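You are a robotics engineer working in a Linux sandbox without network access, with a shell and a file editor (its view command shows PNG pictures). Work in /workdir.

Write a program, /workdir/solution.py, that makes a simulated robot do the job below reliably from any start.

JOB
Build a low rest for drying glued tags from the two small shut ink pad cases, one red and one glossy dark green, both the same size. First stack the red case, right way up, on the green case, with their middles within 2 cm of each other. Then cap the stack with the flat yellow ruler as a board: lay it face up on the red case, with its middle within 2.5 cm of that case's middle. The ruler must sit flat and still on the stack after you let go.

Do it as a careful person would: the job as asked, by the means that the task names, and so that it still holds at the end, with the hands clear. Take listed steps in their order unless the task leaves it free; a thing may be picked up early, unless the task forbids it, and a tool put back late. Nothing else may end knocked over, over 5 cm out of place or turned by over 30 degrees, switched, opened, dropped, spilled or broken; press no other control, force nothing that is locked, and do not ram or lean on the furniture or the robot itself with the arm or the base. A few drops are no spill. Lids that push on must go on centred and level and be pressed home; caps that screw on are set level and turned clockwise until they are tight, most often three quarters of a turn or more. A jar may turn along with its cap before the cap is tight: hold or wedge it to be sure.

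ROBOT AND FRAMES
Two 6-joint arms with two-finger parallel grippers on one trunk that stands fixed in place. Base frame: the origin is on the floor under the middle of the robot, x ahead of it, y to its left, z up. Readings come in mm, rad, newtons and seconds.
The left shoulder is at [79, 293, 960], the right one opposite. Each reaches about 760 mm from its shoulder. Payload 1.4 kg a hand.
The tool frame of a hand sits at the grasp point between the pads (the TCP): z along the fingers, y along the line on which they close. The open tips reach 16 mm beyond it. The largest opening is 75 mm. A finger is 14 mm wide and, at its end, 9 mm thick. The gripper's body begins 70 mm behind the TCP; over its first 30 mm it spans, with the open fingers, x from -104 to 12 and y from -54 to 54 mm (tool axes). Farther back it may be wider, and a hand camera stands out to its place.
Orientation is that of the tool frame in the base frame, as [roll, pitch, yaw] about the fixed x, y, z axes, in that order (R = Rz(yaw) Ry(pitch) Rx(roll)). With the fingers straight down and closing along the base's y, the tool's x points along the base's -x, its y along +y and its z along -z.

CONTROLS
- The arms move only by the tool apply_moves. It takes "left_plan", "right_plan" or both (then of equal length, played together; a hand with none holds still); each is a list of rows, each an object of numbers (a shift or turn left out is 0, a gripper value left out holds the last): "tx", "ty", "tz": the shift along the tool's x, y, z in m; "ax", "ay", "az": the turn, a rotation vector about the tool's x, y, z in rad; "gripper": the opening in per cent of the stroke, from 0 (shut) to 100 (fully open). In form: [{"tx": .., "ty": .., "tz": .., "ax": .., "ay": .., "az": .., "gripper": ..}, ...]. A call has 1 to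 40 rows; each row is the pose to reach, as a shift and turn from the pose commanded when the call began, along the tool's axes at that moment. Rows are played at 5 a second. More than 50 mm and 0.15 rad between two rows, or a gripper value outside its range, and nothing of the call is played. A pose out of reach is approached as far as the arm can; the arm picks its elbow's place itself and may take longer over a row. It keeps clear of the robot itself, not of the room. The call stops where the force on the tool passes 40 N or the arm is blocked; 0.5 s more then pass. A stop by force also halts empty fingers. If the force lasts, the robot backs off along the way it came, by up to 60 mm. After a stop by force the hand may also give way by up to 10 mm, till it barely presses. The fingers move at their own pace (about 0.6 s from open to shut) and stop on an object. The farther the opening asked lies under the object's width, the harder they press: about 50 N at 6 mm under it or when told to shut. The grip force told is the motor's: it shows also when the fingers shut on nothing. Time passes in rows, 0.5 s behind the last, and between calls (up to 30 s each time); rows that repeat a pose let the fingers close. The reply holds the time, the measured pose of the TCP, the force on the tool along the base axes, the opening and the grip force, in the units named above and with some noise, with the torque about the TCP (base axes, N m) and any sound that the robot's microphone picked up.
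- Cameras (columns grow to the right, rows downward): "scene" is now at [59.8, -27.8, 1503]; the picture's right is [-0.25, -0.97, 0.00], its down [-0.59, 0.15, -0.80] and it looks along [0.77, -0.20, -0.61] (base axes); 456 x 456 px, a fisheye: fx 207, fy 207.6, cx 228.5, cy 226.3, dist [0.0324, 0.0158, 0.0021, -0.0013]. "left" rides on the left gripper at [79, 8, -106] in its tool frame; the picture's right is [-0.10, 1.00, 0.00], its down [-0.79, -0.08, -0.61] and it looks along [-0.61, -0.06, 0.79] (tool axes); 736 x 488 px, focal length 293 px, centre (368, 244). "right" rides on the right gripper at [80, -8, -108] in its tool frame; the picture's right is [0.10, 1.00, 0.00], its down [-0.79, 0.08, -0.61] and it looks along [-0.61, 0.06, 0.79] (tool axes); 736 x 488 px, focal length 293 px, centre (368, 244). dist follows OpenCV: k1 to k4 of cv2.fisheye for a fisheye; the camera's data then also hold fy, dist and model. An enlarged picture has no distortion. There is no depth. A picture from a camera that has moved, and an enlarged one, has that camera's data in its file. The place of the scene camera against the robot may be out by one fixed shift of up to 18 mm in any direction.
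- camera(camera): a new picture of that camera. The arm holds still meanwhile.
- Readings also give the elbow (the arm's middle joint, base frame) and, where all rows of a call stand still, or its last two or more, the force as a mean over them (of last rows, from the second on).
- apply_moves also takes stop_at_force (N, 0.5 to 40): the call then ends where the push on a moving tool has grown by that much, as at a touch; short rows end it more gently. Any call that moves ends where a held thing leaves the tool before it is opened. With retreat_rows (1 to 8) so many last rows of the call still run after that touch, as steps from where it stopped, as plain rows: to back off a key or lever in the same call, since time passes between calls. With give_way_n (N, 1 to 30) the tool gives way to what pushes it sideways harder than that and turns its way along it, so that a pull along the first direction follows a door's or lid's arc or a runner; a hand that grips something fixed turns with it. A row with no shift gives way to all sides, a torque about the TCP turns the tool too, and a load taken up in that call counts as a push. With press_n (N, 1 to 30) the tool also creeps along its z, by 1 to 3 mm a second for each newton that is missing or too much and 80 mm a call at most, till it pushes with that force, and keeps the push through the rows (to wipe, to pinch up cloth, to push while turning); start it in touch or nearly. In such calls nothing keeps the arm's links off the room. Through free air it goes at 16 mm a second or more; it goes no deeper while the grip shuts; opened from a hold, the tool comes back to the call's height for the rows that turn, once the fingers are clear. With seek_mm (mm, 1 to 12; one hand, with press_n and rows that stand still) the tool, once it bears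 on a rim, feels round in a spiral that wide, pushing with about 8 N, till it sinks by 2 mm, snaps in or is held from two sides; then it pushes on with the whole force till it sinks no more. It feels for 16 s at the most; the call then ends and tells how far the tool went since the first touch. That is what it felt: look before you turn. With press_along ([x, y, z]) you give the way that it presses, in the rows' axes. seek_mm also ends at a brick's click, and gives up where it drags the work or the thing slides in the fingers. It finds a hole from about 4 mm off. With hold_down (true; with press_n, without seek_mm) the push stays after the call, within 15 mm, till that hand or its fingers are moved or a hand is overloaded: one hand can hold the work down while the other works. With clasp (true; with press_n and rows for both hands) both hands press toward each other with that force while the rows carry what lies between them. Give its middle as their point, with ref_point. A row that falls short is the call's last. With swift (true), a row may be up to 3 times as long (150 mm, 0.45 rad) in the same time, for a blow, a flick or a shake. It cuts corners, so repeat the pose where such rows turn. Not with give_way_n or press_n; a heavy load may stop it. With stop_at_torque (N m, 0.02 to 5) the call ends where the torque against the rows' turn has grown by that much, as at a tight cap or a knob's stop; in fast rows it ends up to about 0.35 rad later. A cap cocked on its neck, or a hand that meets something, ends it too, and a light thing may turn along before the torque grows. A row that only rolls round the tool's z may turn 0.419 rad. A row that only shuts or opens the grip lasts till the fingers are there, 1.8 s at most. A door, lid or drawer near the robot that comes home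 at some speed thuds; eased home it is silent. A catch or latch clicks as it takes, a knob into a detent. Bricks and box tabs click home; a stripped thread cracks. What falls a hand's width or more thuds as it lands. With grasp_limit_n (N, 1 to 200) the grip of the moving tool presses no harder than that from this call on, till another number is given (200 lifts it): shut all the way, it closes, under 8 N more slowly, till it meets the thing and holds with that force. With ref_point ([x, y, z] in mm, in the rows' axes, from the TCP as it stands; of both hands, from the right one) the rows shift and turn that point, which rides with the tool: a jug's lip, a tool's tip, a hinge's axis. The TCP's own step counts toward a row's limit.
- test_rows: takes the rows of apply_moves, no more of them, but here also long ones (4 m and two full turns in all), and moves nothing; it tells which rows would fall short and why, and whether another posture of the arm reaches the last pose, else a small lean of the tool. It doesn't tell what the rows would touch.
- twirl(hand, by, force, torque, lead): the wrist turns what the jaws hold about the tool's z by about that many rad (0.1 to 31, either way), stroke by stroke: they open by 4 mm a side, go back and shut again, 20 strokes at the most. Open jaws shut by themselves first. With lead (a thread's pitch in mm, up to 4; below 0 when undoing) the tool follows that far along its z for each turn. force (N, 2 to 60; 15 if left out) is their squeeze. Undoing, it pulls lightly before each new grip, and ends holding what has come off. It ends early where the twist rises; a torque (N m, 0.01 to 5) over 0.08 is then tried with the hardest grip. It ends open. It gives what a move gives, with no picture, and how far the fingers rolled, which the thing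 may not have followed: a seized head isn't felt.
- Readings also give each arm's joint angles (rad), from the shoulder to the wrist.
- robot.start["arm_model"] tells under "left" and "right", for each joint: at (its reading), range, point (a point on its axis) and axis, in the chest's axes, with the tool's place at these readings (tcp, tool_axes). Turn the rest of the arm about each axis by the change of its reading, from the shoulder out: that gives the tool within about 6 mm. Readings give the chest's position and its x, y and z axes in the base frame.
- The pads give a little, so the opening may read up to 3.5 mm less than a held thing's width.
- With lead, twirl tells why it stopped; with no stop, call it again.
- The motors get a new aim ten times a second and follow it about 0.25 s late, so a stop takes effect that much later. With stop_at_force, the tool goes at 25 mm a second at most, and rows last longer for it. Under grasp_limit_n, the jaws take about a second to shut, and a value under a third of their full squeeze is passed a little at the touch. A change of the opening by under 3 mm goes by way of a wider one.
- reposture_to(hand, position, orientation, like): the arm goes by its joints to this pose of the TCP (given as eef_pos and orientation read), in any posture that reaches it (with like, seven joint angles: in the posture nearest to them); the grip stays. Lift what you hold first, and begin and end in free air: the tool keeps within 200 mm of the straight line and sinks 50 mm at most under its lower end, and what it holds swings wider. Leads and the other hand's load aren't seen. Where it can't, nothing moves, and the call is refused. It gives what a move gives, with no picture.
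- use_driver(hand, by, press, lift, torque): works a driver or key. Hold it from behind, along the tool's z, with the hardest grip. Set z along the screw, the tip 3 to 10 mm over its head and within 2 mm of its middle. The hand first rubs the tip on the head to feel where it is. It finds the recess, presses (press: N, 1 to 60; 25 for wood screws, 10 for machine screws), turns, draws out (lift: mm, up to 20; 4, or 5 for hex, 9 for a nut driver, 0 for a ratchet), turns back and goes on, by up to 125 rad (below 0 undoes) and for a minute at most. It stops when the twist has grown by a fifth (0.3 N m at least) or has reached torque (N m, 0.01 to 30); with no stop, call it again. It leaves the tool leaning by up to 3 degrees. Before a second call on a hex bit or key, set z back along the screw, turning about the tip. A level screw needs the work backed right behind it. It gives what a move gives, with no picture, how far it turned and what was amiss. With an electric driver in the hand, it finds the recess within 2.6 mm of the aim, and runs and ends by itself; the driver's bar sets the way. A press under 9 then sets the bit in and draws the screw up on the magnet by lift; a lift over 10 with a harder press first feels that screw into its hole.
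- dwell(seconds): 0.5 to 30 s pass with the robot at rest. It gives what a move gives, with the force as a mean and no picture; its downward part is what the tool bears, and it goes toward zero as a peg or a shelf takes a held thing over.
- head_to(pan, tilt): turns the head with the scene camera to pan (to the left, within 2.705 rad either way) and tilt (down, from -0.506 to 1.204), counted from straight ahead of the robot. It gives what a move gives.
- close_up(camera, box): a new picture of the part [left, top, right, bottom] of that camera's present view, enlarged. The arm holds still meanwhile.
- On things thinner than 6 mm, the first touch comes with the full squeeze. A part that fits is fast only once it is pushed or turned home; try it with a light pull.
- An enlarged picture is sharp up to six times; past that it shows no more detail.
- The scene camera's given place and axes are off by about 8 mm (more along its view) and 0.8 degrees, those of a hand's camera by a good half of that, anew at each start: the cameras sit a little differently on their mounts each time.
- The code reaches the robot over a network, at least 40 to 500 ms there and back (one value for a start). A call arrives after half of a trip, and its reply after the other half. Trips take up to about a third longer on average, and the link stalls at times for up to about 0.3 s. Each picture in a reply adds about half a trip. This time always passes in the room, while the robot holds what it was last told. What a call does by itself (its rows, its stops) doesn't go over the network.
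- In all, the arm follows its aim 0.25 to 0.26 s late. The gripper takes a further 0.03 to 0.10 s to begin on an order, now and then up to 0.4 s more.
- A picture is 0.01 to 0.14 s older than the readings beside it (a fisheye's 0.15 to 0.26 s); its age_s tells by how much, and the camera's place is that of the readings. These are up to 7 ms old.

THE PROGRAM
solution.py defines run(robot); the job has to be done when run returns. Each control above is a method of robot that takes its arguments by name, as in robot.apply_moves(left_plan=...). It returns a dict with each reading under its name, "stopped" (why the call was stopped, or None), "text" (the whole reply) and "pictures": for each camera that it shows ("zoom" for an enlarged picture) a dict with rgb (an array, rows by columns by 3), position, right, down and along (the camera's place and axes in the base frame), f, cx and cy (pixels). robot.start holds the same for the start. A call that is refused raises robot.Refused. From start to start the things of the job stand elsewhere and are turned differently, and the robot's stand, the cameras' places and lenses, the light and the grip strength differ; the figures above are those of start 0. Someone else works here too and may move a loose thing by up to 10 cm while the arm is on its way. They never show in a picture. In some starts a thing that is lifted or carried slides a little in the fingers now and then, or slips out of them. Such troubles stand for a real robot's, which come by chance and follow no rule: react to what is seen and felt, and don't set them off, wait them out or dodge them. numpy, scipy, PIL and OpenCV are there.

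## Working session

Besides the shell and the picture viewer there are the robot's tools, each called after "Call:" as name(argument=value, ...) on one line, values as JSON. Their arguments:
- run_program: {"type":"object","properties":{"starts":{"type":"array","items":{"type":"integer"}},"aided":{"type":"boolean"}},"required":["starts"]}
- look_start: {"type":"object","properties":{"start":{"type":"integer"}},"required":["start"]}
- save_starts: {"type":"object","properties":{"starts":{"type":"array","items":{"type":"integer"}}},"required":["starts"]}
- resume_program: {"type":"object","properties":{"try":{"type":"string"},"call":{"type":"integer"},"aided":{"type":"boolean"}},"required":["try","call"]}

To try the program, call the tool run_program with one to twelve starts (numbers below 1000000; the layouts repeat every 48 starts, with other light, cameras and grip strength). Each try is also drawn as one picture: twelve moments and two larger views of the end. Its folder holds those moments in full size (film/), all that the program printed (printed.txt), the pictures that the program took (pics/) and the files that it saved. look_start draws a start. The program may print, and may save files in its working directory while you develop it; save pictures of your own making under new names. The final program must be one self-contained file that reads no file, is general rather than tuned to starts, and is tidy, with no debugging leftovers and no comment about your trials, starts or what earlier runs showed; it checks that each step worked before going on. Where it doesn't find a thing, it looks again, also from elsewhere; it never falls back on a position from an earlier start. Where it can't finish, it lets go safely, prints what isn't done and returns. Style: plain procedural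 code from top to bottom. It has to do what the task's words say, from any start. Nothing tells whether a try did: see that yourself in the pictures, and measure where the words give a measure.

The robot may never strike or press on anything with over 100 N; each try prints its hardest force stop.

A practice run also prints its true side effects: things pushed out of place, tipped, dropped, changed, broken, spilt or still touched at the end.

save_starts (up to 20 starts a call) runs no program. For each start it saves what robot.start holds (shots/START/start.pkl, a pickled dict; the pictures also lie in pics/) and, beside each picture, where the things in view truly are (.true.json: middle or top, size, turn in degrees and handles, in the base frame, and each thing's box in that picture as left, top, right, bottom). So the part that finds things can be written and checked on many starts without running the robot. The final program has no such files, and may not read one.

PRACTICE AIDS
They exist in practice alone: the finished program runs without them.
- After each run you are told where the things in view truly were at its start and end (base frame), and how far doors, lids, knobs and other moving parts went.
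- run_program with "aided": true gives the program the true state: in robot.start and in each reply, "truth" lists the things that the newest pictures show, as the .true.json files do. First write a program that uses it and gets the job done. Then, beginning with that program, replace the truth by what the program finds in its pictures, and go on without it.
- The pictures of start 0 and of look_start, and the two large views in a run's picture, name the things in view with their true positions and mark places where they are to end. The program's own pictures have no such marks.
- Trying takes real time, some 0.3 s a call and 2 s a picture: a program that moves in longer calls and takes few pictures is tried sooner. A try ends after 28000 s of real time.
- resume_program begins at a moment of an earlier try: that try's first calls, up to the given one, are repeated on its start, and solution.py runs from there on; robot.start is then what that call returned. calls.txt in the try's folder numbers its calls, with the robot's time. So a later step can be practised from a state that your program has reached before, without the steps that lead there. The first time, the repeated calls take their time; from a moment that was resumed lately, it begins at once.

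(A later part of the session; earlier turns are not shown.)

```bash
cd /workdir/dev; sed -n 1,330p p2_vision.py
```

```text
# ---------------------------------------------------------------- pictures

def lens_pose(picture):
    T = np.eye(4)
    T[:3] = np.column_stack([picture[key] for key in ("right", "down", "along", "position")])
    return T


def tool_reading(side, reply):
    return pose(reply[side + "_eef_pos"], Rotation.from_euler("xyz", reply[side + "_orientation"]).as_rotvec())


def camera_pose(view, error):
    """Pose of the view's camera under this estimate of the head's or the arm's error."""
    if view.camera == "scene":
        return view.read @ pose(error[3:], error[:3])
    return true_pose(view.camera, view.read, error) @ state.mount[view.camera]


def project(view, eye, points):
    """Pixels of points seen from the camera pose eye; what is behind the camera lands far outside."""
    local = (points - eye[:3, 3]) @ eye[:3, :3]
    return view.centre + view.f * local[..., :2] / np.maximum(local[..., 2:], 1.0)


def sample(image, pixels):
    """Values of an image at an N x M x 2 array of pixels; 0 outside it."""
    return cv2.remap(image, np.clip(pixels, -9, 9999).astype(np.float32), None, cv2.INTER_LINEAR)


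def on_plane(view, eye, pixels, height):
    rays = np.c_[(pixels - view.centre) / view.f, np.ones(len(pixels))] @ eye[:3, :3].T
    return eye[:2, 3] + rays[:, :2] * (height - eye[2, 3]) / np.minimum(rays[:, 2:], -1e-3)


def cover(view, eye, hulls, clear, pen=5):
    """Copy of the mask clear with the outlines of these convex point sets blanked."""
    clear = clear.copy()
    for points in hulls:
        share = np.linspace(0, 1, 17)[:, None, None, None]
        points = (points[:, None] * share + points[None] * (1 - share)).reshape(-1, 3)
        points = points[(points - eye[:3, 3]) @ eye[:3, 2] > 8]
        if len(points) > 2:
            outline = cv2.convexHull(np.rint(project(view, eye, points)).astype(np.int32))
            cv2.fillConvexPoly(clear, outline, 0)
            cv2.polylines(clear, [outline], True, 0, pen)
    return clear


def finger_points(points, opening, sign):
    return (points + [0, opening / 2, 0]) * [1, sign, 1]


def past_gripper(view, opening):
    hulls = [finger_points(FINGER_HULL, opening, sign) for sign in (-1, 1)] + [BODY_HULL]
    return cover(view, state.mount[view.camera], hulls, np.ones(view.shape, np.float32))


def make_view(camera, picture):
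    """Prepare a picture: where it was taken from, its colour measures, and which pixels show the room."""
    rgb = cv2.GaussianBlur(picture["rgb"].astype(np.float32), (0, 0), 0.8)
    view = SimpleNamespace(camera=camera, rgb=rgb, shape=rgb.shape[:2], f=picture["f"], read=lens_pose(picture),
                           centre=np.array([picture["cx"], picture["cy"]]), clear=np.ones(rgb.shape[:2], np.float32))
    if camera != "scene":
        view.read = view.read @ np.linalg.inv(state.given_mount[camera])
        view.clear = past_gripper(view, state.reply[camera + "_gripper_width"])
    eye = camera_pose(view, state.error[camera])
    rows, columns = np.nonzero(view.clear[::6, ::6])
    near = np.linalg.norm(on_plane(view, eye, 6.0 * np.c_[columns, rows], TABLE) - eye[:2, 3], axis=1) < 900
    logs = np.log(rgb + 10)
    tones = logs[6 * rows, 6 * columns][near if near.sum() > 50 else slice(None)]
    greyness = tones.mean(1) - 3 * np.ptp(tones, axis=1)
    r, g, b = cv2.split(logs - np.median(tones[greyness >= np.quantile(greyness, 0.6)], axis=0))
    view.light = (r + g + b) / 3
    view.tint = {"red": r - g - 0.8 * np.maximum(g - b, 0), "green": 1.5 * (g - r),
                 "ruler": 0.7 * (g - b - 1.5 * np.abs(r - g - 0.1))}
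    view.colour = {name: np.clip((tint - 0.12) / 0.3, 0, 1) for name, tint in view.tint.items()}
    view.dark = np.clip((-view.light - 0.45) / 0.4, 0, 1) * (1 - np.maximum(view.colour["red"], view.colour["green"]))
    around = cv2.medianBlur(cv2.resize(np.uint8(np.clip(128 + 100 * view.light, 0, 255)), None, fx=0.125, fy=0.125), 31)
    around = (cv2.resize(around, view.shape[::-1]).astype(np.float32) - 128) / 100
    view.glare = np.clip((view.light - around - 0.06) / 0.12, 0, 1)
    view.face = {name: np.minimum(colour + 0.7 * view.glare, 1) for name, colour in view.colour.items()}
    odd = (np.ptp([r, g, b], axis=0) > 0.16) | (np.abs(view.light - around) > 0.25)
    view.bare = 1 - cv2.medianBlur(np.uint8(odd), 5).astype(np.float32)
    return view


def hidden_by(view, eye, name, T, others):
    """Mask of the pixels in which this thing is not covered by the robot or by a higher or nearer thing."""
    def rank(key, pose_):
        return pose_[2, 3] + SIZE[key][2] - 0.002 * gap_between(pose_, eye)
    hulls = [carry_points(other, corners(key)) for key, other in others.items()
             if key != name and rank(key, other) > rank(name, T)]
    return cover(view, eye, hulls + [PLATE], view.clear)


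# ---------------------------------------------------------------- rough search by colour

def sides(name):
    """Outward normal, direction, distance from the middle and half length of a thing's four sides."""
    length, width, _ = SIZE[name]
    x, y = np.eye(3)[:2]
    return [(x, y, length / 2, width / 2), (y, x, width / 2, length / 2),
            (-x, y, length / 2, width / 2), (-y, x, width / 2, length / 2)]


def top_points(name):
    length, width, height = SIZE[name]
    return np.array([[x, y, height] for x in np.linspace(3 - length / 2, length / 2 - 3, 2 + int(length / 15))
                     for y in np.linspace(3 - width / 2, width / 2 - 3, 1 + int(width / 15))])


def likeness(view, eye, name, poses, clear):
    """How well the picture's colours match the thing at each pose: near 1 for a full, clear view."""
    colour, dark, face = view.colour[name] * clear, view.dark * clear, view.face[name] * clear
    solid = face if name == "ruler" else np.maximum(face, dark)

    def mean(image, points):
        return sample(image, project(view, eye, carry_points(poses, points))).mean(1)

    score = mean(face, top_points(name))
    towards = np.einsum("nij,ni->nj", poses[:, :3, :3], eye[:3, 3] - poses[:, :3, 3])
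    walls, shown = 0, 1e-6
    for normal, along, distance, half in sides(name):
        line = normal * distance + np.linspace(3 - half, half - 3, 2 + int(half / 12))[:, None] * along
        facing = np.maximum(towards @ normal - distance, 0) * half
        score -= 0.2 * np.where(facing > 0, mean(solid, line + 5 * normal), mean(solid, line + 4 * normal + SIZE[name][2] * UP))
        if name != "ruler":
            past_ends = normal * distance + np.outer([-half - 5, half + 5], along) + 5 * UP
            walls += facing * (0.6 * mean(dark, line + 5 * UP) + 0.4 * mean(colour, line + 16 * UP) - 0.2 * mean(dark, past_ends))
            shown += facing
    return score if name == "ruler" else (score + walls / shown) / 2


def climb(view, eye, name, clear, start, reach, steps):
    """The likest level pose within reach (along, across, turn) of start, and its likeness."""
    best, reach = start, np.array(reach, float)
    for _ in range(3):
        along, across, turn = grid(*map(np.linspace, -reach, reach, steps))
        poses = best @ flat_pose(along, across, 0, turn)
        scores = likeness(view, eye, name, poses, clear) - 1e-4 * gap_between(poses, start)
        best = poses[scores.argmax()]
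        reach, steps = 1.5 * reach / (np.array(steps) - 1), (5, 5, 5)
    return scores.max(), best


def along_ruler(view, eye, T, clear, places):
    """For these places on the ruler's line: how much it looks like a ruler there, and whether they show.

    Where glare takes its colour, the ruler is still yellower or brighter than what lies to both sides.
    """
    x, y = np.meshgrid(places, [-9.0, 9.0, -25.0, 25.0])
    pixels = project(view, eye, carry_points(T, np.stack([x, y, 0 * x + SIZE["ruler"][2]], -1)))
    colour, tint, light, shown = (sample(image, pixels) for image in (view.colour["ruler"], view.tint["ruler"], view.light, clear))
    stands_out = (tint[:2].mean(0) - tint[2:]) / 0.15 + np.maximum(light[:2].mean(0) - light[2:], 0) / 0.25
    return np.maximum(colour[:2].mean(0), np.clip(stands_out * shown[2:], 0, 1).min(0)), shown[:2].min(0)


def runs_on(view, eye, T, clear, slack):
    """Tells whether the ruler's yellow goes on for more than slack past an end of the pose T."""
    x, y = grid(SIZE["ruler"][0] / 2 + np.r_[0, slack:slack + 16:3], [-6.0, 6.0])
    for sign in (-1, 1):
        pixels = project(view, eye, carry_points(T, np.c_[sign * x, y, 0 * x + SIZE["ruler"][2]])).reshape(2, -1, 2)
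        shown = (sample(clear, pixels) > 0.99) & (np.linalg.norm(pixels - pixels[:, :1], axis=-1) > 5)
        if shown.sum() > 3 and sample(view.colour["ruler"], pixels)[shown].mean() > 0.5:
            return True
    return False


def far_end(view, eye, T, sign):
    """How far beyond its place at T the ruler's end on this side of x lies, or None if it isn't plain to see."""
    beyond = np.arange(-60, 61, 2.0)
    likely, _ = along_ruler(view, eye, T, view.clear, sign * (SIZE["ruler"][0] / 2 + beyond))
    cut = 10 + np.argmax(np.cumsum(likely - 0.5)[10:-10])
    note('NOTE far end', beyond[cut], likely[:cut].mean(), likely[cut + 2:].mean())
    return beyond[cut] + 1 if likely[:cut].mean() > 0.8 and likely[cut + 2:].mean() < 0.2 else None


def refine(view, eye, name, clear, start):
    """The likest pose close to start, and its likeness."""
    if name != "ruler":
        return climb(view, eye, name, clear, start, (30, 30, 9 * DEG), (9, 9, 3))
    _, start = climb(view, eye, name, clear, start, (30, 30, 9 * DEG), (3, 13, 11))
    shifts, half = np.arange(-100, 101, 4), SIZE[name][0] / 2
    likely, shown = along_ruler(view, eye, start, clear, np.arange(-100 - half, 101 + half, 4))
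    gains = np.convolve((likely - 0.5) * shown, np.ones(len(likely) - len(shifts) + 1), "valid")
    start = start @ flat_pose(shifts[np.argmax(gains - 0.01 * np.abs(shifts))], 0, 0, 0)
    return climb(view, eye, name, clear, start, (2, 2, 0.5 * DEG), (3, 3, 3))


def lifted(view, eye, name, clear, flat):
    """Poses in which a thing could rest that looks as if it lay on the table at flat, with their likeness."""
    found = []
    for height in np.arange(1 + 2 * len(BELOW[name])) * SIZE["red"][2] / 2:
        ray = eye[:3, 3] - flat[:3, 3]
        T = resting(name, pose(ray * height / ray[2]) @ flat)
        if abs(T[2, 3] - TABLE - height) < 8:
            score, T = refine(view, eye, name, clear, T)
            found.append((score, resting(name, T)))
    return found


def search(view, eye, name, clear, near=None):
    """Likely poses of a thing, near a pose or anywhere in reach, with their likeness; best first."""
    mask = cv2.morphologyEx(np.uint8(view.colour[name] * clear > 0.5), cv2.MORPH_CLOSE, np.ones((5, 5), np.uint8))
    _, labels, stats, _ = cv2.connectedComponentsWithStats(mask)
    found, blobs = [], 0
    for label in 1 + np.argsort(-stats[1:, cv2.CC_STAT_AREA])[:25]:
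        points = on_plane(view, eye, np.argwhere(labels == label)[:, ::-1], TABLE + SIZE[name][2])
        middle = np.median(points, axis=0)
        if near is None:
            wanted = blobs < 8 and min(np.linalg.norm(middle - shoulder[:2]) for shoulder in SHOULDER.values()) < 860
        else:
            wanted = blobs < 2 and np.linalg.norm(middle - near[:2, 3]) < 150 + SIZE[name][0] / 2
        if not wanted or len(points) < 12:
            continue
        blobs += 1
        if name == "ruler":
            axis = np.linalg.eigh(np.cov(points.T))[1][:, 1]
            start = flat_pose(*middle, TABLE, np.arctan2(axis[1], axis[0]))
            found.append(climb(view, eye, name, clear, start, (140, 15, 6 * DEG), (29, 7, 7)))
        else:
            for yaw in (0, 60 * DEG, 120 * DEG):
                found.append(climb(view, eye, name, clear, flat_pose(*middle, TABLE, yaw), (40, 40, 24 * DEG), (11, 11, 5)))
    found = [item for score, T in found if score > 0.25 for item in lifted(view, eye, name, clear, T)]
    return sorted(found, key=lambda item: -item[0])


# ---------------------------------------------------------------- fine fit to edges

def ruler_outline(towards):
    """Edges of the ruler, whose rim is rounded, seen from this point of its own frame."""
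    radius, edges = SIZE["ruler"][2] / 2, []
    for normal, along, distance, half in sides("ruler"):
        rim = normal * (distance - radius) + radius * UP
        out = normal * max(towards[2] - radius, 1.0) - UP * ((towards - rim) @ normal)
        out /= np.linalg.norm(out)
        if distance < half or out[2] < np.cos(18 * DEG):  # the far end can't be made out at a grazing angle
            edges.append((rim + radius * out + np.outer([3 - half, half - 3], along), -out, "rim", 0.4))
    return edges


def outline(name, towards):
    """Edges of a thing seen from this point of its own frame: (ends, way inward, look, play in mm)."""
    if name == "ruler":
        return ruler_outline(towards)
    height = SIZE[name][2]
    edges, facing = [], []
    for index, (normal, along, distance, half) in enumerate(sides(name)):
        ends = normal * (distance - 0.2) + np.outer([3 - half, half - 3], along)
        slope = (towards @ normal - distance) / max(towards[2], 1.0)
        facing.append(slope > 0)
        if slope <= 0:
            if towards[2] > height + 0.12 * np.linalg.norm(towards[:2]):
                edges.append((ends + (height - 0.8) * UP, -normal, "top", 0.3))
        else:
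            if index % 2 == 0:
                edges.append((ends + LID_RIM * UP, UP, "colour", 0.3))
            elif slope < 1.0:  # the lid has no rim on its hinge side, which may be either long side
                edges.append((ends + (LID_RIM + 3) * UP, UP, "colour", 0.3 + 3 * np.sin(np.arctan(slope))))
            if slope > 0.25:
                edges.append((ends - 0.3 * normal + 0.5 * UP, UP, "dark", 0.4))
    for index, (normal, _, distance, _) in enumerate(sides(name)):
        other, _, other_distance, _ = sides(name)[index - 1]
        if facing[index] != facing[index - 1]:
            corner = normal * (distance - 0.4) + other * (other_distance - 0.4)
            inward = -other if facing[index] else -normal
            edges.append((corner + np.outer([2, height - 2], UP), inward, "dark", 0.6))
    return edges


def edge_samples(view, eye, ends, T, clear, count):
    """Points of an edge, and their pixels, spread evenly over what the picture shows of it; None if that is too little."""
    points = ends[0] + np.linspace(0, 1, 300)[:, None] * (ends[1] - ends[0])
    pixels = project(view, eye, carry_points(T, points))
    inside = (pixels > 3).all(1) & (pixels < np.array(view.shape[::-1]) - 4).all(1)
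    shown = inside & (sample(clear, pixels[None])[0] > 0.99)
    length = np.cumsum(shown * np.linalg.norm(np.gradient(pixels, axis=0), axis=1))
    if shown.mean() < 0.1 or length[-1] < 9:
        return None
    chosen = np.searchsorted(length, (np.arange(count) + 0.5) / count * length[-1])
    return points[chosen], pixels[chosen]


def find_edge(view, eye, name, edge, T, clear, radius):
    """Look for an edge within radius pixels of where it should be.

    Gives None if it is out of sight, else a record whose pixels are None if nothing is there.
    """
    ends, inward, look, play = edge
    count = 24
    samples = edge_samples(view, eye, ends, T, clear, count)
    if samples is None:
        return None
    points, pixels = samples
    run = pixels[-1] - pixels[0]
    share = (pixels - pixels[0]) @ run / (run @ run)
    normal = np.array([run[1], -run[0]]) / np.linalg.norm(run)
    if (project(view, eye, carry_points(T, points[:1] + inward))[0] - pixels[0]) @ normal > 0:
        normal = -normal
    record = SimpleNamespace(name=name, normal=normal, pixels=None)

    offsets = np.arange(-radius - 4, radius + 5)
    across = np.clip(pixels[:, None] + offsets[:, None] * normal, 0, np.array(view.shape[::-1]) - 1)

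    def slope(image):
        return np.gradient(sample(image, across), axis=1)

    if look == "dark":
        strength = np.maximum(slope(view.light), 0) / 0.15
    elif look == "rim":
        strength = np.maximum(np.maximum(-slope(np.minimum(view.tint[name], 0.4)) / 0.05, -1.5 * slope(view.face[name])), 0)
    else:
        strength = np.maximum(-slope(view.tint[name]), 0) / 0.1
        if look == "top":
            strength += 1.5 * np.maximum(-slope(view.glare), 0)
    lean = int(min(1.5 * radius, 0.15 * np.linalg.norm(run))) + 1
    middle, skew = np.meshgrid(np.arange(4, len(offsets) - 4), np.arange(-lean, lean + 1), indexing="ij")
    lines = np.clip(np.rint(middle[..., None] + skew[..., None] * (share - 0.5)).astype(int), 0, len(offsets) - 1)
    rows = np.arange(count)
    scores = (strength / (1 + strength))[rows, lines].mean(-1) * (1 - 0.3 * (offsets[middle] / (radius + 1)) ** 2)
    line = lines[np.unravel_index(scores.argmax(), scores.shape)]
    strong = strength[rows, line] > 0.25
    if strong.sum() < count / 3:
        return record

    window = np.clip(line[:, None] + np.arange(-3, 4), 0, len(offsets) - 1)
    change = slope(view.rgb)[rows[:, None], window]
    change = (change * change.sum(1, keepdims=True)).sum(-1)
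```

```bash
cd /workdir/dev; sed -n 331,600p p2_vision.py
```

```text
    change = np.maximum(change - 0.35 * change.max(1, keepdims=True), 0) + 1e-9
    found = (change * offsets[window]).sum(1) / change.sum(1)
    weights = strong.astype(float)
    scatter = 0.4 + (look == "rim") * 0.1 * view.f / ((carry_points(T, points) - eye[:3, 3]) @ eye[:3, 2])
    for _ in range(3):
        coefficients = np.polyfit(share, found, 1, w=weights)
        weights = strong / np.hypot(1, (np.polyval(coefficients, share) - found) / scatter)
    pair = np.nonzero(weights > 0.4)[0]
    if len(pair) >= count / 3:
        pair = pair[[len(pair) // 8, -1 - len(pair) // 8]]
        record.points = points[pair]
        record.pixels = pixels[pair] + np.polyval(coefficients, share[pair])[:, None] * normal
        record.play = 0.25 + play * view.f / ((carry_points(T, record.points) - eye[:3, 3]) @ eye[:3, 2])
    return record


def misfit(view, eye, T, record):
    return (project(view, eye, carry_points(T, record.points)) - record.pixels) @ record.normal / record.play


def solve(groups_of, x, scale):
    """Robust least squares from x on; gives the solution and its covariance.

    groups_of gives pairs of residuals and their tolerance. A group far beyond its tolerance,
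    such as a wrong edge or a thing that was moved, pulls only weakly.
    """
    def residuals(values):
        return np.concatenate([part for part, _ in groups_of(values)])

    for turn in range(15):
        if turn % 5 == 0:
            base = residuals(x)
            slopes = np.column_stack([residuals(x + step) - base for step in np.diag(1e-4 * scale)]) / 1e-4
        groups = groups_of(x)
        weights = np.concatenate([np.full(len(part), 1 / (1 + part @ part / tolerance ** 2)) for part, tolerance in groups])
        inverse = np.linalg.inv(slopes.T * weights @ slopes + 1e-6 * np.eye(len(x)))
        x = x - scale * (inverse @ (slopes.T * weights) @ np.concatenate([part for part, _ in groups]))
    return x, inverse * np.outer(scale, scale)


def fit(view, eye_of, start, error, covariance, things, others, radii):
    """Fit the camera's error and the things' poses to the edges in the view.

    The error begins at start and is expected at error, within covariance; its new estimate and
    covariance are returned. Each thing has a pose T to begin at, an expected pose and a spread.
    It gets its fitted T, and the numbers of its edges that are in sight, that are found and that match.
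    """
    whiten = np.linalg.cholesky(np.linalg.inv(covariance)).T
    names, count = list(things), len(error)
    free = {name: np.nonzero(things[name].spread)[0] for name in names}
    cuts = np.cumsum([count] + [len(free[name]) for name in names])[:-1]
    x, scale = [start], [np.sqrt(np.diag(covariance))]
    for name in names:
        offset = np.linalg.inv(things[name].expected) @ things[name].T
        x.append(np.r_[offset[:3, 3], rotvec_of(offset)][free[name]])
        scale.append(things[name].spread[free[name]])
    x, scale = np.concatenate(x), np.concatenate(scale)

    def unpack(values):
        parts = np.split(values, cuts)
        poses = {}
        for name, part in zip(names, parts[1:]):
            step = np.zeros(6)
            step[free[name]] = part
            poses[name] = things[name].expected @ pose(step[:3], step[3:])
        return eye_of(parts[0]), poses

    def groups_of(values):
        eye, poses = unpack(values)
        return ([(whiten @ (values[:count] - error), np.inf)]
                + [(part, 2.0) for part in np.split(values / scale, cuts)[1:]]
                + [(misfit(view, eye, poses[r.name], r), max(2.0, radius / 1.5)) for r in seen])

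    for radius in radii:
        eye, poses = unpack(x)
        records = []
        for name in names:
            clear = hidden_by(view, eye, name, poses[name], {**others, **poses})
            cases = [carry_points(T, corners(key)) for key, T in {**others, **poses}.items() if key not in (name, "ruler")]
            apart = cover(view, eye, cases, clear)
            for edge in outline(name, (np.linalg.inv(poses[name]) @ eye)[:3, 3]):
                records.append(find_edge(view, eye, name, edge, poses[name], apart if edge[2] == "dark" else clear, radius))
        records = [record for record in records if record is not None]
        seen = [record for record in records if record.pixels is not None]
        x, spread = solve(groups_of, x, scale)
    eye, poses = unpack(x)
    for name in names:
        thing = things[name]
        thing.T = poses[name]
        thing.in_sight = sum(record.name == name for record in records)
        thing.found = sum(record.name == name for record in seen)
        thing.matched = sum(r.name == name and np.abs(misfit(view, eye, thing.T, r)).max() < 2.2 for r in seen)
    return x[:count], spread[:count, :count]


def calibrate_mount(view):
    """Find where the hand's camera really sits from the outline of the fingers; tells whether that worked."""
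    side, opening = view.camera, state.reply[view.camera + "_gripper_width"]
    edges = [(finger_points(edge[:2], opening, sign), edge[2] * [1, sign, 1], "dark", 0.1)
             for edge in FINGER_EDGES for sign in (-1, 1)]
    spread = np.array([4, 4, 10, 0.002, 0.002, 0.002])
    x, everywhere = np.zeros(6), np.ones(view.shape, np.float32)

    def mount(values):
        return state.given_mount[side] @ pose(values[:3], values[3:])

    def groups_of(values):
        return [(values / spread, np.inf)] + [(misfit(view, mount(values), np.eye(4), r), radius) for r in seen]

    for radius in (24, 12, 5, 3):
        records = [find_edge(view, mount(x), None, edge, np.eye(4), everywhere, radius) for edge in edges[2 * (radius > 12):]]
        seen = [record for record in records if record is not None and record.pixels is not None]
        x, _ = solve(groups_of, x, spread)
    good = sum(np.abs(misfit(view, mount(x), np.eye(4), record)).max() < 2 for record in seen) >= 6
    if good:
        state.mount[side] = mount(x)
    return good


# ---------------------------------------------------------------- finding things

def lying(T, last):
    """A thing to be fitted from T on, that was last seen at the pose last, or never."""
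    if last is not None and abs(wrap(heading(T) - heading(last))) > np.pi / 2:
        T = T @ flat_pose(0, 0, 0, np.pi)
    give = 0.0 if is_level(T) else 1.0
    if last is not None and is_level(T) == is_level(last) and abs(T[2, 3] - last[2, 3]) <= 4 * give + 0.01:
        expected, shift, turn = last, 5.0, 1.2 * DEG
    else:
        expected, shift, turn = T, 30.0, 15 * DEG
    return SimpleNamespace(T=T, expected=expected, spread=np.array([shift, shift, 3 * give, 4 * DEG * give, 3 * DEG * give, turn]))


def merit(view, eye, name, thing, others):
    """Rating of a fitted thing by its edges and by the colours of what shows of it: 0 if it isn't there."""
    clear = hidden_by(view, eye, name, thing.T, others)
    shown = sample(clear, project(view, eye, carry_points(thing.T, top_points(name)))[None]).mean()
    stayed = thing.spread[0] < 10 and gap_between(thing.T, thing.expected) < 12
    if stayed:
        fits = thing.matched >= 2 and thing.found >= 0.6 * thing.in_sight
    else:
        fits = thing.matched >= max(3, 0.6 * thing.in_sight) and shown >= 0.4
    if not fits or name == "ruler" and runs_on(view, eye, thing.T, clear, 9):
        return 0.0
    inside = clear > cover(view, eye, [carry_points(thing.T, corners(name))], clear, 1)
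    colour = view.colour[name][inside]
    solid = np.maximum.reduce([colour, 0.8 * view.glare[inside], view.dark[inside] * (name != "ruler")])
    thing.dbg = (colour.mean(), solid.mean())
    if len(colour) < 40 or colour.mean() < 0.08 or solid.mean() < 0.5:
        return 0.0
    return (thing.matched / thing.in_sight + solid.mean()) / 2


def read_face(view, eye, others):
    """Note which way up the ruler lies, if enough of it shows: only its face bears dark marks."""
    T = state.things["ruler"]
    x, y = np.meshgrid(np.arange(-148.0, 149), np.arange(-13.5, 14, 3))
    pixels = project(view, eye, carry_points(T, np.stack([x, y, 0 * x + SIZE["ruler"][2]], -1)))
    shown = sample(hidden_by(view, eye, "ruler", T, others) * view.colour["ruler"], pixels) > 0.3
    shown = cv2.erode(np.uint8(shown), np.ones((1, 15), np.uint8)) > 0
    if shown.mean() > 0.4:
        marks = cv2.morphologyEx(sample(view.light, pixels), cv2.MORPH_BLACKHAT, np.ones((1, 11), np.uint8))
        note('face', view.camera, np.quantile(marks[shown], 0.97), shown.mean())
        state.face_up = np.quantile(marks[shown], 0.97) > 0.06


def all_poses(view):
    """Where the things are believed to be as the view was taken."""
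    poses = dict(state.things)
    if state.held:
        side = state.held.side
        read = view.read if view.camera == side else tool_reading(side, state.reply)
        poses[state.held.name] = true_pose(side, read, state.error[side]) @ state.held.T
    return poses


def locate(view, name, guesses=None):
    """Find a thing in the view, and correct the camera's pose by it and by the other things in sight.

    Without guesses it is sought where it was last seen and then round about. Tells whether it was found.
    """
    camera, others = view.camera, all_poses(view)
    error, covariance = state.error[camera], state.covariance[camera]
    last = others.pop(name, None)

    def eye_of(values):
        return camera_pose(view, values)

    def candidates():
        eye = eye_of(error)
        clear = hidden_by(view, eye, name, guesses[0] if guesses else last, others)
        if last is not None:
            yield last
        for T in guesses or [last]:
            yield refine(view, eye, name, clear, T)[1]
        if not guesses:
            yield from (T for score, T in search(view, eye, name, clear, last)[:4] if score > 0.2)

    best = SimpleNamespace(merit=0.0)
    for T in candidates():
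        thing = lying(T, last)
        thing.error, _ = fit(view, eye_of, error, error, covariance, {name: thing}, others, (10, 5, 3))
        thing.merit = merit(view, eye_of(thing.error), name, thing, others)
        plausible = (abs(resting(name, thing.T)[2, 3] - thing.T[2, 3]) < 7
                     and (thing.error - error) @ np.linalg.solve(covariance, thing.error - error) < 40)
        if plausible and thing.merit > best.merit + 0.03:
            best = thing
        if best.merit > 0.85:
            break
    if not best.merit:
        return False

    things, eye = {name: best}, eye_of(best.error)
    others[name] = best.T
    for key, T in state.things.items():
        if key != name:
            score, start = climb(view, eye, key, hidden_by(view, eye, key, T, others), T, (24, 24, 4 * DEG), (9, 9, 5))
            things[key] = lying(start if score > 0.5 else T, T)
    start = best.error
    while True:
        new_error, new_covariance = fit(view, eye_of, start, error, covariance, things, others, (5, 3))
        poor = [key for key in things if not merit(view, eye_of(new_error), key, things[key], others)]
        if not poor:
            break
        if poor == [name] and len(things) == 1:
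            return False
        things = {key: thing for key, thing in things.items() if key == name or key not in poor and name not in poor}
    state.error[camera], state.covariance[camera] = new_error, new_covariance
    state.things.update({key: thing.T for key, thing in things.items()})
    state.seen.update(key for key, thing in things.items() if key == name or thing.matched >= 3)
    if name == "ruler":
        read_face(view, eye_of(new_error), others)
    return True


def likest_hold(view, name, T):
    """The pose, turned and slid from T in the fingers, at which the held thing covers most of its colour."""
    eye, everywhere = state.mount[view.camera], np.ones(view.shape, np.float32)
    gain = (view.colour[name] + view.face[name] - 1) * view.clear
    if name == "red":
        gain = np.maximum(gain, view.dark * view.clear - 0.5)
    pad = np.array([0, 0, TIP_REACH - 3 if name == "ruler" else 0])

    def covered(option):
        return -(gain * cover(view, eye, [carry_points(option, corners(name))], everywhere, 1)).sum()

    for angles in (np.arange(-24, 25, 3), np.arange(-2, 3)):
        T = max((turn_about(pad, [0, angle * DEG, 0]) @ T for angle in sorted(angles, key=abs)), key=covered)
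    return T


def check_hold(view):
    """Measure where the held thing sits in the fingers now and how far it has sunk; tells whether it shows there."""
    held = state.held
    held.sunk = np.inf
    spread = np.array([10, 0, 6, 0, 6 * DEG, 0] if held.name == "red" else [0, 1.5, 6, 1.5 * DEG, 6 * DEG, 1.5 * DEG])
    bare = SimpleNamespace(**{**vars(view), "clear": np.ones_like(view.clear) if held.name == "red" else view.clear})
    for start in (held.T, likest_hold(view, held.name, held.taken))[held.name == "ruler":]:
        thing = SimpleNamespace(T=start, expected=start, spread=spread)
        fit(bare, lambda values: state.mount[held.side] @ pose(values), np.zeros(3), np.zeros(3), 0.01 * np.eye(3),
            {held.name: thing}, {}, (20, 10, 5, 3) if held.name == "red" else (12, 6, 4))
        if thing.matched >= max(2, 0.6 * thing.in_sight) and alike(np.linalg.inv(held.taken) @ thing.T, np.eye(4), 30, 35 * DEG):
            held.T = thing.T
            held.sunk = (np.linalg.inv(held.T) - np.linalg.inv(held.taken))[2] @ [0, 0, TIP_REACH, 1]
            return True
    return False
```

```bash
cd /workdir/dev; cat p3_motion.py p4_plan.py dbg.py mk.sh
```

```text
# ---------------------------------------------------------------- moving

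def hand(side):
    """Best estimate of the tool's true pose."""
    return true_pose(side, tool_reading(side, state.reply), state.error[side])


def path(side, start, goal, step):
    """Poses from start to goal; the hand swings round the way that the wrist can follow."""
    arm = [np.arctan2(*(T[1::-1, 3] - SHOULDER[side][1::-1])) for T in (start, goal)]
    swing = wrap(heading(goal) - arm[1]) - wrap(heading(start) - arm[0]) + arm[1] - arm[0]
    lean = rotvec_of(np.linalg.inv(start) @ pose(rotvec=-swing * UP) @ goal)
    shift = goal[:3, 3] - start[:3, 3]
    count = 1 + int(max(np.linalg.norm(shift) / step, (abs(swing) + np.linalg.norm(lean)) / (step / 300)))
    return [pose(t * shift) @ turn_about(start[:3, 3], t * swing * UP) @ start @ pose(rotvec=t * lean)
            for t in np.arange(1, count + 1) / count]


def within_reach(side, aim):
    """The commanded pose, drawn toward the shoulder if the arm would else fall short of it."""
    options = flat_pose(*np.outer(-wrist_axes(side, aim)[1], np.arange(60)), 0) @ aim
    return options[np.argmax(joint_room(side, options, as_read=True) > 0.3)]


def play(side, aims, opening=None):
    """Command the arm through these poses, given as it reads them; tells whether it ran to the end."""
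    for first in range(0, len(aims), 20):
        rows, back = [], np.linalg.inv(state.aim[side])
        for aim in aims[first:first + 20]:
            step = back @ aim
            rows.append(dict(zip(("tx", "ty", "tz", "ax", "ay", "az"), np.r_[step[:3, 3] / 1000, rotvec_of(step)].tolist())))
            if opening is not None:
                rows[-1]["gripper"] = float(np.clip(100 * opening / STROKE, 0, 100))
        try:
            state.reply = state.robot.apply_moves(**{side + "_plan": rows})
        except state.robot.Refused as refusal:
            print(f"A move was refused: {refusal}")
            return False
        if state.reply["stopped"] or joint_room(side, aim, as_read=True) < -3:
            note('AIM RESET', joint_room(side, aim, as_read=True))
            aim = tool_reading(side, state.reply)
        state.aim[side] = aim
        if state.reply["stopped"]:
            return False
    return True


def move(side, *goals, step=35.0, opening=None):
    """Move the tool through these true poses, unless the last is out of reach; tells whether it got there."""
    aims = [state.aim[side]]
    for goal in goals:
        aims += path(side, aims[-1], within_reach(side, read_pose(side, goal)), step)
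    return joint_room(side, aims[-1], as_read=True) > -15 and play(side, aims[1:] + aims[-1:], opening)


def miss(side, goal):
    """Shift and turn, in base axes, that the tool still has to make."""
    now = hand(side)
    return goal[:3, 3] - now[:3, 3], rotvec_of(goal @ np.linalg.inv(now))


def push_aim(side, shift, turn=(0, 0, 0), step=12.0):
    """Shift and turn the commanded pose from where it is."""
    aim = state.aim[side]
    aims = path(side, aim, within_reach(side, pose(shift) @ turn_about(aim[:3, 3], turn) @ aim), step)
    return play(side, aims + aims[-1:])


def lower(side, goal, way, beyond):
    """Ease the tool along way to goal and up to beyond farther, but only until something bears it.

    Tells whether it was borne. That shows in the force or, where the arm is soft, in the aim running
    ahead of the tool by more than joint friction explains.
    """
    free_lag, free_force = 5.0, state.reply[side + "_contact_force"] @ way
    for _ in range(30):
        shift, turn = miss(side, goal)
        left = shift @ way + beyond
        if left < 1.2:
            return False
        before = tool_reading(side, state.reply)[:3, 3]
        if not push_aim(side, 0.6 * (shift - (shift @ way) * way) + np.clip(left / 2, 1.5, 3) * way, 0.6 * turn):
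            return True
        now = tool_reading(side, state.reply)[:3, 3]
        lag = (state.aim[side][:3, 3] - now) @ way
        note('  lower', miss(side, goal)[0], 'lag', lag, goal[:3, :3].T @ miss(side, goal)[1] / DEG, state.reply[side + '_contact_force'])
        if free_force - state.reply[side + "_contact_force"] @ way > 10:
            push_aim(side, -2.5 * way)
            return True
        if (now - before) @ way > 1.0:
            free_lag = max(lag, 3.0)
        elif lag > free_lag + (6.0 if shift @ way < 6 else 10.0):
            return True
    return False


def unload(side, angle):
    """Turn the aim up about the shoulder, whose friction holds the arm back most."""
    pitch_axis = wrist_axes(side, state.aim[side])[2]
    return play(side, [turn_about(SHOULDER[side], -angle * pitch_axis) @ state.aim[side]] * 2)


def relax(side):
    """Take the aim back to the height at which the tool is, so that it stops pressing."""
    now = tool_reading(side, state.reply)[:3, 3]
    return unload(side, (now[2] - state.aim[side][2, 3]) / np.linalg.norm((now - SHOULDER[side])[:2]))


def rise(side, height, way=UP):
    """Draw the tool back gently from where it is; tells whether that went through."""
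    start = hand(side)
    if not (relax(side) and unload(side, 0.018) and push_aim(side, 14 * way, step=5.0)):
        return False
    shift, turn = miss(side, pose(height * way) @ start)
    note('  rise', miss(side, start)[0], start[:3, :3].T @ turn / DEG)
    return push_aim(side, shift, turn, step=12.0)


def set_opening(side, opening, rows=5):
    play(side, [state.aim[side]] * rows, opening)
    return state.reply[side + "_gripper_width"]


def hand_pose(x, y, z, yaw, tilt):
    """Tool poses whose fingers close level and lean from straight down by tilt, pointing toward yaw."""
    tilt = np.asarray(tilt, float)
    lean = np.zeros(tilt.shape + (4, 4))
    lean[..., 0, 0] = lean[..., 2, 2] = -np.cos(tilt)
    lean[..., 0, 2], lean[..., 2, 0] = np.sin(tilt), -np.sin(tilt)
    lean[..., 1, 1] = lean[..., 3, 3] = 1
    return flat_pose(x, y, z, yaw) @ lean


def park(side):
    """Take the hand up and to its side, out of the head camera's view of the table."""
    now = hand(side)
    rest = hand_pose(290, np.sign(SHOULDER[side][1]) * 450, TABLE + 250, np.sign(SHOULDER[side][1]) * 0.3, 0.1)
    clear = now @ pose((0, 0, -max(TABLE + 130 - now[2, 3], 0) / max(-now[2, 2], 0.7)))
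    if np.linalg.norm(rest[:3, 3] - now[:3, 3]) > 25:
        move(side, clear, rest, step=40.0, opening=None if state.held and state.held.side == side else STROKE)


# ---------------------------------------------------------------- looking

def hand_view(side):
    view = make_view(side, state.robot.camera(camera=side)["pictures"][side])
    if not state.calibrated[side] and state.reply[side + "_gripper_width"] > STROKE - 5:
        state.calibrated[side] = calibrate_mount(view)
        view.clear = past_gripper(view, state.reply[side + "_gripper_width"])
    away = np.linalg.inv(state.last_view[side]) @ view.read
    change = min(0.1 + np.linalg.norm(away[:3, 3]) / 300 + np.linalg.norm(rotvec_of(away)), 1.0)
    state.covariance[side] = state.covariance[side] + change * np.diag(ARM_DRIFT ** 2)
    state.last_view[side] = view.read
    return view


def head_view(point, half):
    """An enlarged picture of the head camera round a point; half is half its width in the camera's pixels."""
    picture = state.head_picture
    x, y, z = (np.linalg.inv(lens_pose(picture)) @ np.r_[point, 1])[:3]
    angle = np.arctan2(np.hypot(x, y), z)
    angle *= np.polyval([*picture.get("dist", [])[::-1], 1], angle ** 2)
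    pixel = [picture["cx"], picture["cy"]] + picture["f"] * angle * np.array([x, y]) / max(np.hypot(x, y), 1e-6)
    pixel = np.clip(pixel, half, np.array(picture["rgb"].shape[1::-1]) - half)
    box = [int(value) for value in (*(pixel - half), *(pixel + half))]
    state.covariance["scene"] = state.covariance["scene"] + np.diag((0.1 * HEAD_SPREAD) ** 2)
    return make_view("scene", state.robot.close_up(camera="scene", box=box)["pictures"]["zoom"])


def turn_head(pan, tilt):
    state.reply = state.robot.head_to(pan=pan, tilt=tilt)
    state.head_picture = state.robot.camera(camera="scene")["pictures"]["scene"]


def close_view(name, T):
    return head_view(T[:3, 3], 48 if name == "ruler" else 38)


def find_anywhere(view, name):
    """Seek a thing in the whole of a view; the head camera checks each likely place close up."""
    found = [T for score, T in search(view, camera_pose(view, state.error[view.camera]), name, view.clear) if score > 0.3]
    for _ in range(3):
        if found:
            here = [T for T in found if gap_between(T, found[0]) < 60]
            found = [T for T in found if gap_between(T, here[0]) >= 60]
            if locate(close_view(name, here[0]) if view.camera == "scene" else view, name, here[:4]):
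                return True
    return False


def begin(robot):
    start = robot.start
    state.robot, state.reply, state.things, state.seen, state.held = robot, start, {}, set(), None
    state.face_up, state.grips = True, 0
    state.aim = {side: tool_reading(side, start) for side in SHOULDER}
    state.last_view = dict(state.aim)
    state.given_mount = {side: np.linalg.inv(state.aim[side]) @ lens_pose(start["pictures"][side]) for side in SHOULDER}
    state.mount = dict(state.given_mount)
    state.lens = {side: SimpleNamespace(camera=side, f=picture["f"], shape=picture["rgb"].shape[:2],
                                        centre=np.array([picture["cx"], picture["cy"]]))
                  for side, picture in start["pictures"].items()}
    state.sighted = {side: False for side in SHOULDER}
    state.calibrated = {side: False for side in SHOULDER}
    state.error = {"scene": np.zeros(6), "left": np.zeros(7), "right": np.zeros(7)}
    state.covariance = {key: np.diag((HEAD_SPREAD if key == "scene" else ARM_SPREAD) ** 2) for key in state.error}


# ---------------------------------------------------------------- planning

def grips(name):
    """Ways to hold a thing across its width, as tool poses in its frame, and a cost for each."""
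    flip, back, tilt = grid([0, np.pi], np.linspace(-0.6, 1.4, 11) * GRIP_RANGE[name],
                            DEG * np.array([-20, -10, 0, 10, 20, 28, 35, 40, 44, 47, 50]))
    height = TIP_CLEARANCE[name] + TIP_REACH * np.cos(tilt) + TIP_HALF_WIDTH * np.abs(np.sin(tilt))
    poses = flat_pose(0, 0, 0, flip) @ hand_pose(TIP_REACH * -np.sin(tilt) - back, 0, height, 0, tilt)
    return poses, (back / GRIP_RANGE[name]) ** 2 + (tilt / (50 * DEG)) ** 4 + np.maximum(-tilt, 0)


def penalty(margin, scale):
    return np.where(margin > 2, 4 * np.exp(-np.maximum(margin, 0) / scale), np.inf)


def distance_to(name, T, points):
    length, width, height = SIZE[name]
    local = carry_points(np.linalg.inv(T), points) - height / 2 * UP
    return np.linalg.norm(np.maximum(np.abs(local) - np.array([length, width, height]) / 2, 0), axis=-1)


def room(side, tools):
    """How far these tool poses are from the arm's limits, and the camera behind the hand from the robot's plate."""
    return np.minimum(joint_room(side, tools), tools[..., 0, :] @ state.mount[side][:, 3] - PLATE[:, 0].max() - 16)


def hand_cost(side, name, tools, crowded=True):
    """Cost of having the hand at these poses: by its reach and, if crowded, by its nearness to other things."""
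    cost = penalty(room(side, tools), 10.0)
    if crowded:
        fingers = [np.c_[finger_points(FINGER_BALLS[:, :3], OPENING[name], sign), FINGER_BALLS[:, 3]] for sign in (-1, 1)]
        balls, reached = np.vstack([BODY_BALLS] + fingers), np.isfinite(cost)
        points = carry_points(tools[reached], balls[:, :3])
        cost[reached] += penalty((points[..., 2] - TABLE - balls[:, 3])[:, :len(BODY_BALLS)].min(-1) + 2, 2.0)
        for other, T in state.things.items():
            if other != name:
                underneath = name in state.things and state.things[name][2, 3] > T[2, 3] + SIZE[other][2] / 3
                cost[reached] += penalty((distance_to(other, T, points) - balls[:, 3]).min(-1) + 2 + 6 * underneath, 5.0)
    return cost


def goals_on(side, support):
    """Poses for a thing on top of the support, and their costs: it may stop a little short of the middle."""
    T = state.things[support]
    short, yaw = grid([0, 4, 8, 12], np.arange(0, np.pi, 5 * DEG))
    towards = SHOULDER[side] - T[:3, 3]
    x, y = T[:2, 3, None] + short * towards[:2, None] / np.linalg.norm(towards[:2])
    yaw = np.r_[yaw, yaw + np.pi] + heading(T)
    return flat_pose(np.tile(x, 2), np.tile(y, 2), T[2, 3] + SIZE[support][2], yaw), np.tile(short / 6, 2) ** 2


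def footprints(name, poses):
    """Points of the table under a thing at these poses and a little round it."""
    length, width, _ = SIZE[name]
    points = carry_points(poses, top_points(name) * [1 + 40 / length, 1 + 70 / width, 0])
    points[..., 2] = TABLE
    return points


def clutter_at(points):
    """Share of each set of points that was not bare table when the head camera last looked."""
    view = state.wide
    return 1 - sample(view.bare, project(view, camera_pose(view, state.error["scene"]), points)).mean(1)


def free_spots(name):
    """Poses in which to lay a thing on the table, and their costs."""
    x, y, yaw = grid(np.arange(380, 621, 40), np.arange(-160, 201, 40), np.arange(0, 2 * np.pi, 15 * DEG))
    spots = flat_pose(x, y, TABLE, yaw)
    costs = 20 * clutter_at(footprints(name, spots))
    if state.held and state.held.origin[2, 3] < TABLE + 1:
        spots, costs = np.r_[spots, [state.held.origin]], np.r_[costs, 0]
    points = footprints(name, spots)
    for other, T in state.things.items():
        if other != name:
            costs = costs + penalty(distance_to(other, T, points).min(1), 5.0)
    best = np.argsort(costs)[:800]
    return spots[best], costs[best]


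def choose(name, support, sides):
    """The cheapest next carry of a thing: straight to its support, or to a spot on the table for a new grip.

    With no support the thing is only laid aside.
    """
    tools, grip_costs = grips(name)

    def cheapest(side, goals, goal_costs, final):
        if state.held:
            options, costs = np.linalg.inv([state.held.T, state.held.taken]), np.array([0, 6])
        else:
            options, costs = tools, grip_costs + hand_cost(side, name, state.things[name] @ tools)
        total = costs + goal_costs[:, None] + hand_cost(side, name, goals[:, None] @ options, crowded=not final)
        goal, grip = np.unravel_index(total.argmin(), total.shape)
        return SimpleNamespace(side=side, grip=options[grip], goal=goals[goal], final=final, cost=total.min())

    def onward(side, spots):
        goals, goal_costs = goals_on(side, support)
        ending = (goal_costs[:, None] + hand_cost(side, name, goals[:, None] @ tools, crowded=False)).min(0)
        return (grip_costs + ending + hand_cost(side, name, spots[:, None] @ tools)).min(1)

    plans = [cheapest(side, *goals_on(side, support), True) for side in sides if support]
    if all(plan.cost > DETOUR_COST for plan in plans):
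        spots, costs = free_spots(name)
        if support:
            costs = costs + DETOUR_COST + np.minimum(*(onward(side, spots) for side in SHOULDER))
        elif state.held:
            costs = costs + gap_between(spots, hand(state.held.side) @ state.held.T) / 30
        plans += [cheapest(side, spots, costs, False) for side in sides]
    return min(plans, key=lambda plan: plan.cost)


def handover():
    """The cheapest way to turn the held ruler over: tilt it, and let the other hand pinch it and tilt it on."""
    giver, taker = state.held.side, OTHER[state.held.side]
    spots, spot_costs = free_spots("ruler")
    giving, plans = np.linalg.inv(state.held.T), []
    for sign, along, lean, flip in zip(*grid([-1, 1], giving[0, 3] + [-95, 95], [-0.4, 0, 0.4], [0, np.pi])):
        taking = pose((along, 5 * sign, 0), (sign * np.pi / 2, 0, 0)) @ pose(rotvec=(0, lean, 0)) @ pose(rotvec=flip * UP)
        rulers = [spots @ pose(height * UP, (sign * roll * DEG, 0, 0)) for height, roll in ((50, 45), (55, 90), (30, 130))]
        give, takes = rulers[0] @ giving, [ruler @ taking for ruler in rulers]
        apart = (wrist_axes(giver, give)[0] - wrist_axes(taker, takes[0])[0])[:, 1] * np.sign(SHOULDER[giver][1])
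        costs = (spot_costs + abs(lean) + penalty(145 - abs(along), 20.0) + penalty(apart - 130, 30.0)
                 + hand_cost(giver, "ruler", give) + sum(hand_cost(taker, "ruler", tools) for tools in takes))
        best = costs.argmin()
        plans.append(SimpleNamespace(give=give[best], takes=[tools[best] for tools in takes], cost=costs[best]))
    return min(plans, key=lambda plan: plan.cost)


def viewpoint(side, name, near, lowest):
    """A tool pose at least lowest above near, and close to it, from which the hand's camera sees the thing well."""
    ahead, aside, up = grid(np.arange(-180, 61, 20), np.arange(-75, 76, 25), lowest + np.arange(0, 91, 30))
    shifts = np.c_[ahead, aside, up] @ flat_pose(0, 0, 0, heading(near))[:3, :3].T
    poses = flat_pose(*shifts.T, 0) @ near
    lens, eye = state.lens[side], state.mount[side]
    clear = past_gripper(lens, state.reply[side + "_gripper_width"] if state.held else OPENING.get(name, STROKE))
    if state.held:
        clear = cover(lens, eye, [carry_points(state.held.T, corners(state.held.name))], clear)
    clear = cv2.blur(clear, (41, 41), borderType=cv2.BORDER_CONSTANT)
    shown = sum(sample(clear, project(lens, eye, carry_points(np.linalg.inv(poses) @ state.things[name], points))).mean(1)
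                for points in (corners(name), top_points(name))) / 2
    cost = np.linalg.norm(shifts, axis=1) / 100 - 5 * shown + np.minimum(penalty(room(side, poses), 5.0), 50)
    if state.held:
        cost += 2 * clutter_at(footprints(state.held.name, poses @ state.held.T))
    return poses[cost.argmin()]

# ---- development harness
import pickle as _pk, time as _time
np.set_printoptions(suppress=True,linewidth=200,precision=1)
_LOG=[];_NOTES=[]
def note(*a): _NOTES.append(f'[{len(_LOG)-1}] '+' '.join(f'{x:.2f}' if isinstance(x,float) else str(x) for x in a))
class _Rec:
    def __init__(s,r): s.r=r;s.start=r.start;s.Refused=r.Refused;_LOG.append(('start',{},r.start))
    def __getattr__(s,n):
        def f(**k):
            r=getattr(s.r,n)(**k);_LOG.append((n,k,r))
            if n=='apply_moves' and r['stopped']: note('STOPPED',r['stopped'])
            if n=='camera' and 'truth' in r and k['camera']!='scene':
                T=r['truth'];T=T['things'] if isinstance(T,dict) else T
                note('   truth',' | '.join(f"{t['name'][:5]} {t['centre']} {t.get('yaw',t.get('now'))} {t.get('tilt','')}" for t in T if t['name'] in('ink pad','ruler') or 'pad lid' in t['name'] and abs(t['now'])>0.5))
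            return r
        return f
_SNAP=[]
import copy as _cp
def _state():
    d={k:_cp.deepcopy(v) for k,v in vars(state).items() if k not in('robot','reply','head_picture','wide')}
    d['reply']={k:v for k,v in state.reply.items() if k!='pictures'};return d
_locate=locate
def locate(view,name,guesses=None):
    bef=_state();old=dict(state.things);t=_time.time();ok=_locate(view,name,guesses);e=state.error[view.camera]
    k=max(i for i,l in enumerate(_LOG) if l[2].get('pictures'))
    mv=''
    if ok and name in old: d=np.linalg.inv(old[name])@state.things[name];mv=f'moved {d[:2,3]} {heading(d)/DEG:.1f}'
    note('look',view.camera,name,ok,(f'{state.things[name][:3,3]} {heading(state.things[name])/DEG:.0f}' if ok else ''),mv,'lean %.0f'%(np.arccos(min(state.things[name][2,2],1))/DEG) if ok and not is_level(state.things[name]) else '','err',e[:-3]/DEG,e[-3:],'%.1fs'%(_time.time()-t))
    _SNAP.append((k,name,ok,camera_pose(view,e),all_poses(view),bef,view.camera,guesses))
    return ok
_check=check_hold
def check_hold(view):
    bef=_state();old=state.held.T;ok=_check(view);d=np.linalg.inv(old)@state.held.T
    k=max(i for i,l in enumerate(_LOG) if l[2].get('pictures'));note('hold',ok,d[:3,3],rotvec_of(d)/DEG,state.held.name,'sunk %.1f'%state.held.sunk)
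    _SNAP.append((k,'held',ok,camera_pose(view,state.error[view.camera]),all_poses(view),bef,view.camera,None))
    return ok
_run=run
def run(robot):
    try: _run(_Rec(robot))
    finally:
        if getattr(robot,'replay',0) is not True: _pk.dump(_LOG,open('log.pkl','wb'))
        _pk.dump(_SNAP,open('snap.pkl','wb'));open('notes.txt','w').write('\n'.join(_NOTES)+'\n')
def describe(p):
    g=p.grip;tilt=np.arctan2(-g[2,0],-g[2,2]);d=np.array([np.cos(heading(g)),np.sin(heading(g))])
    return f'{p.side} cost {p.cost:.1f} tilt {tilt/DEG:.0f} back {-g[:2,3]@d-TIP_REACH*np.sin(tilt):.0f} final {p.final} goal {p.goal[:3,3]} {heading(p.goal)/DEG:.0f}'
#!/bin/bash
cd /workdir/dev; cat p1_geometry.py p2_vision.py p3_motion.py "$@" > ../solution.py
```

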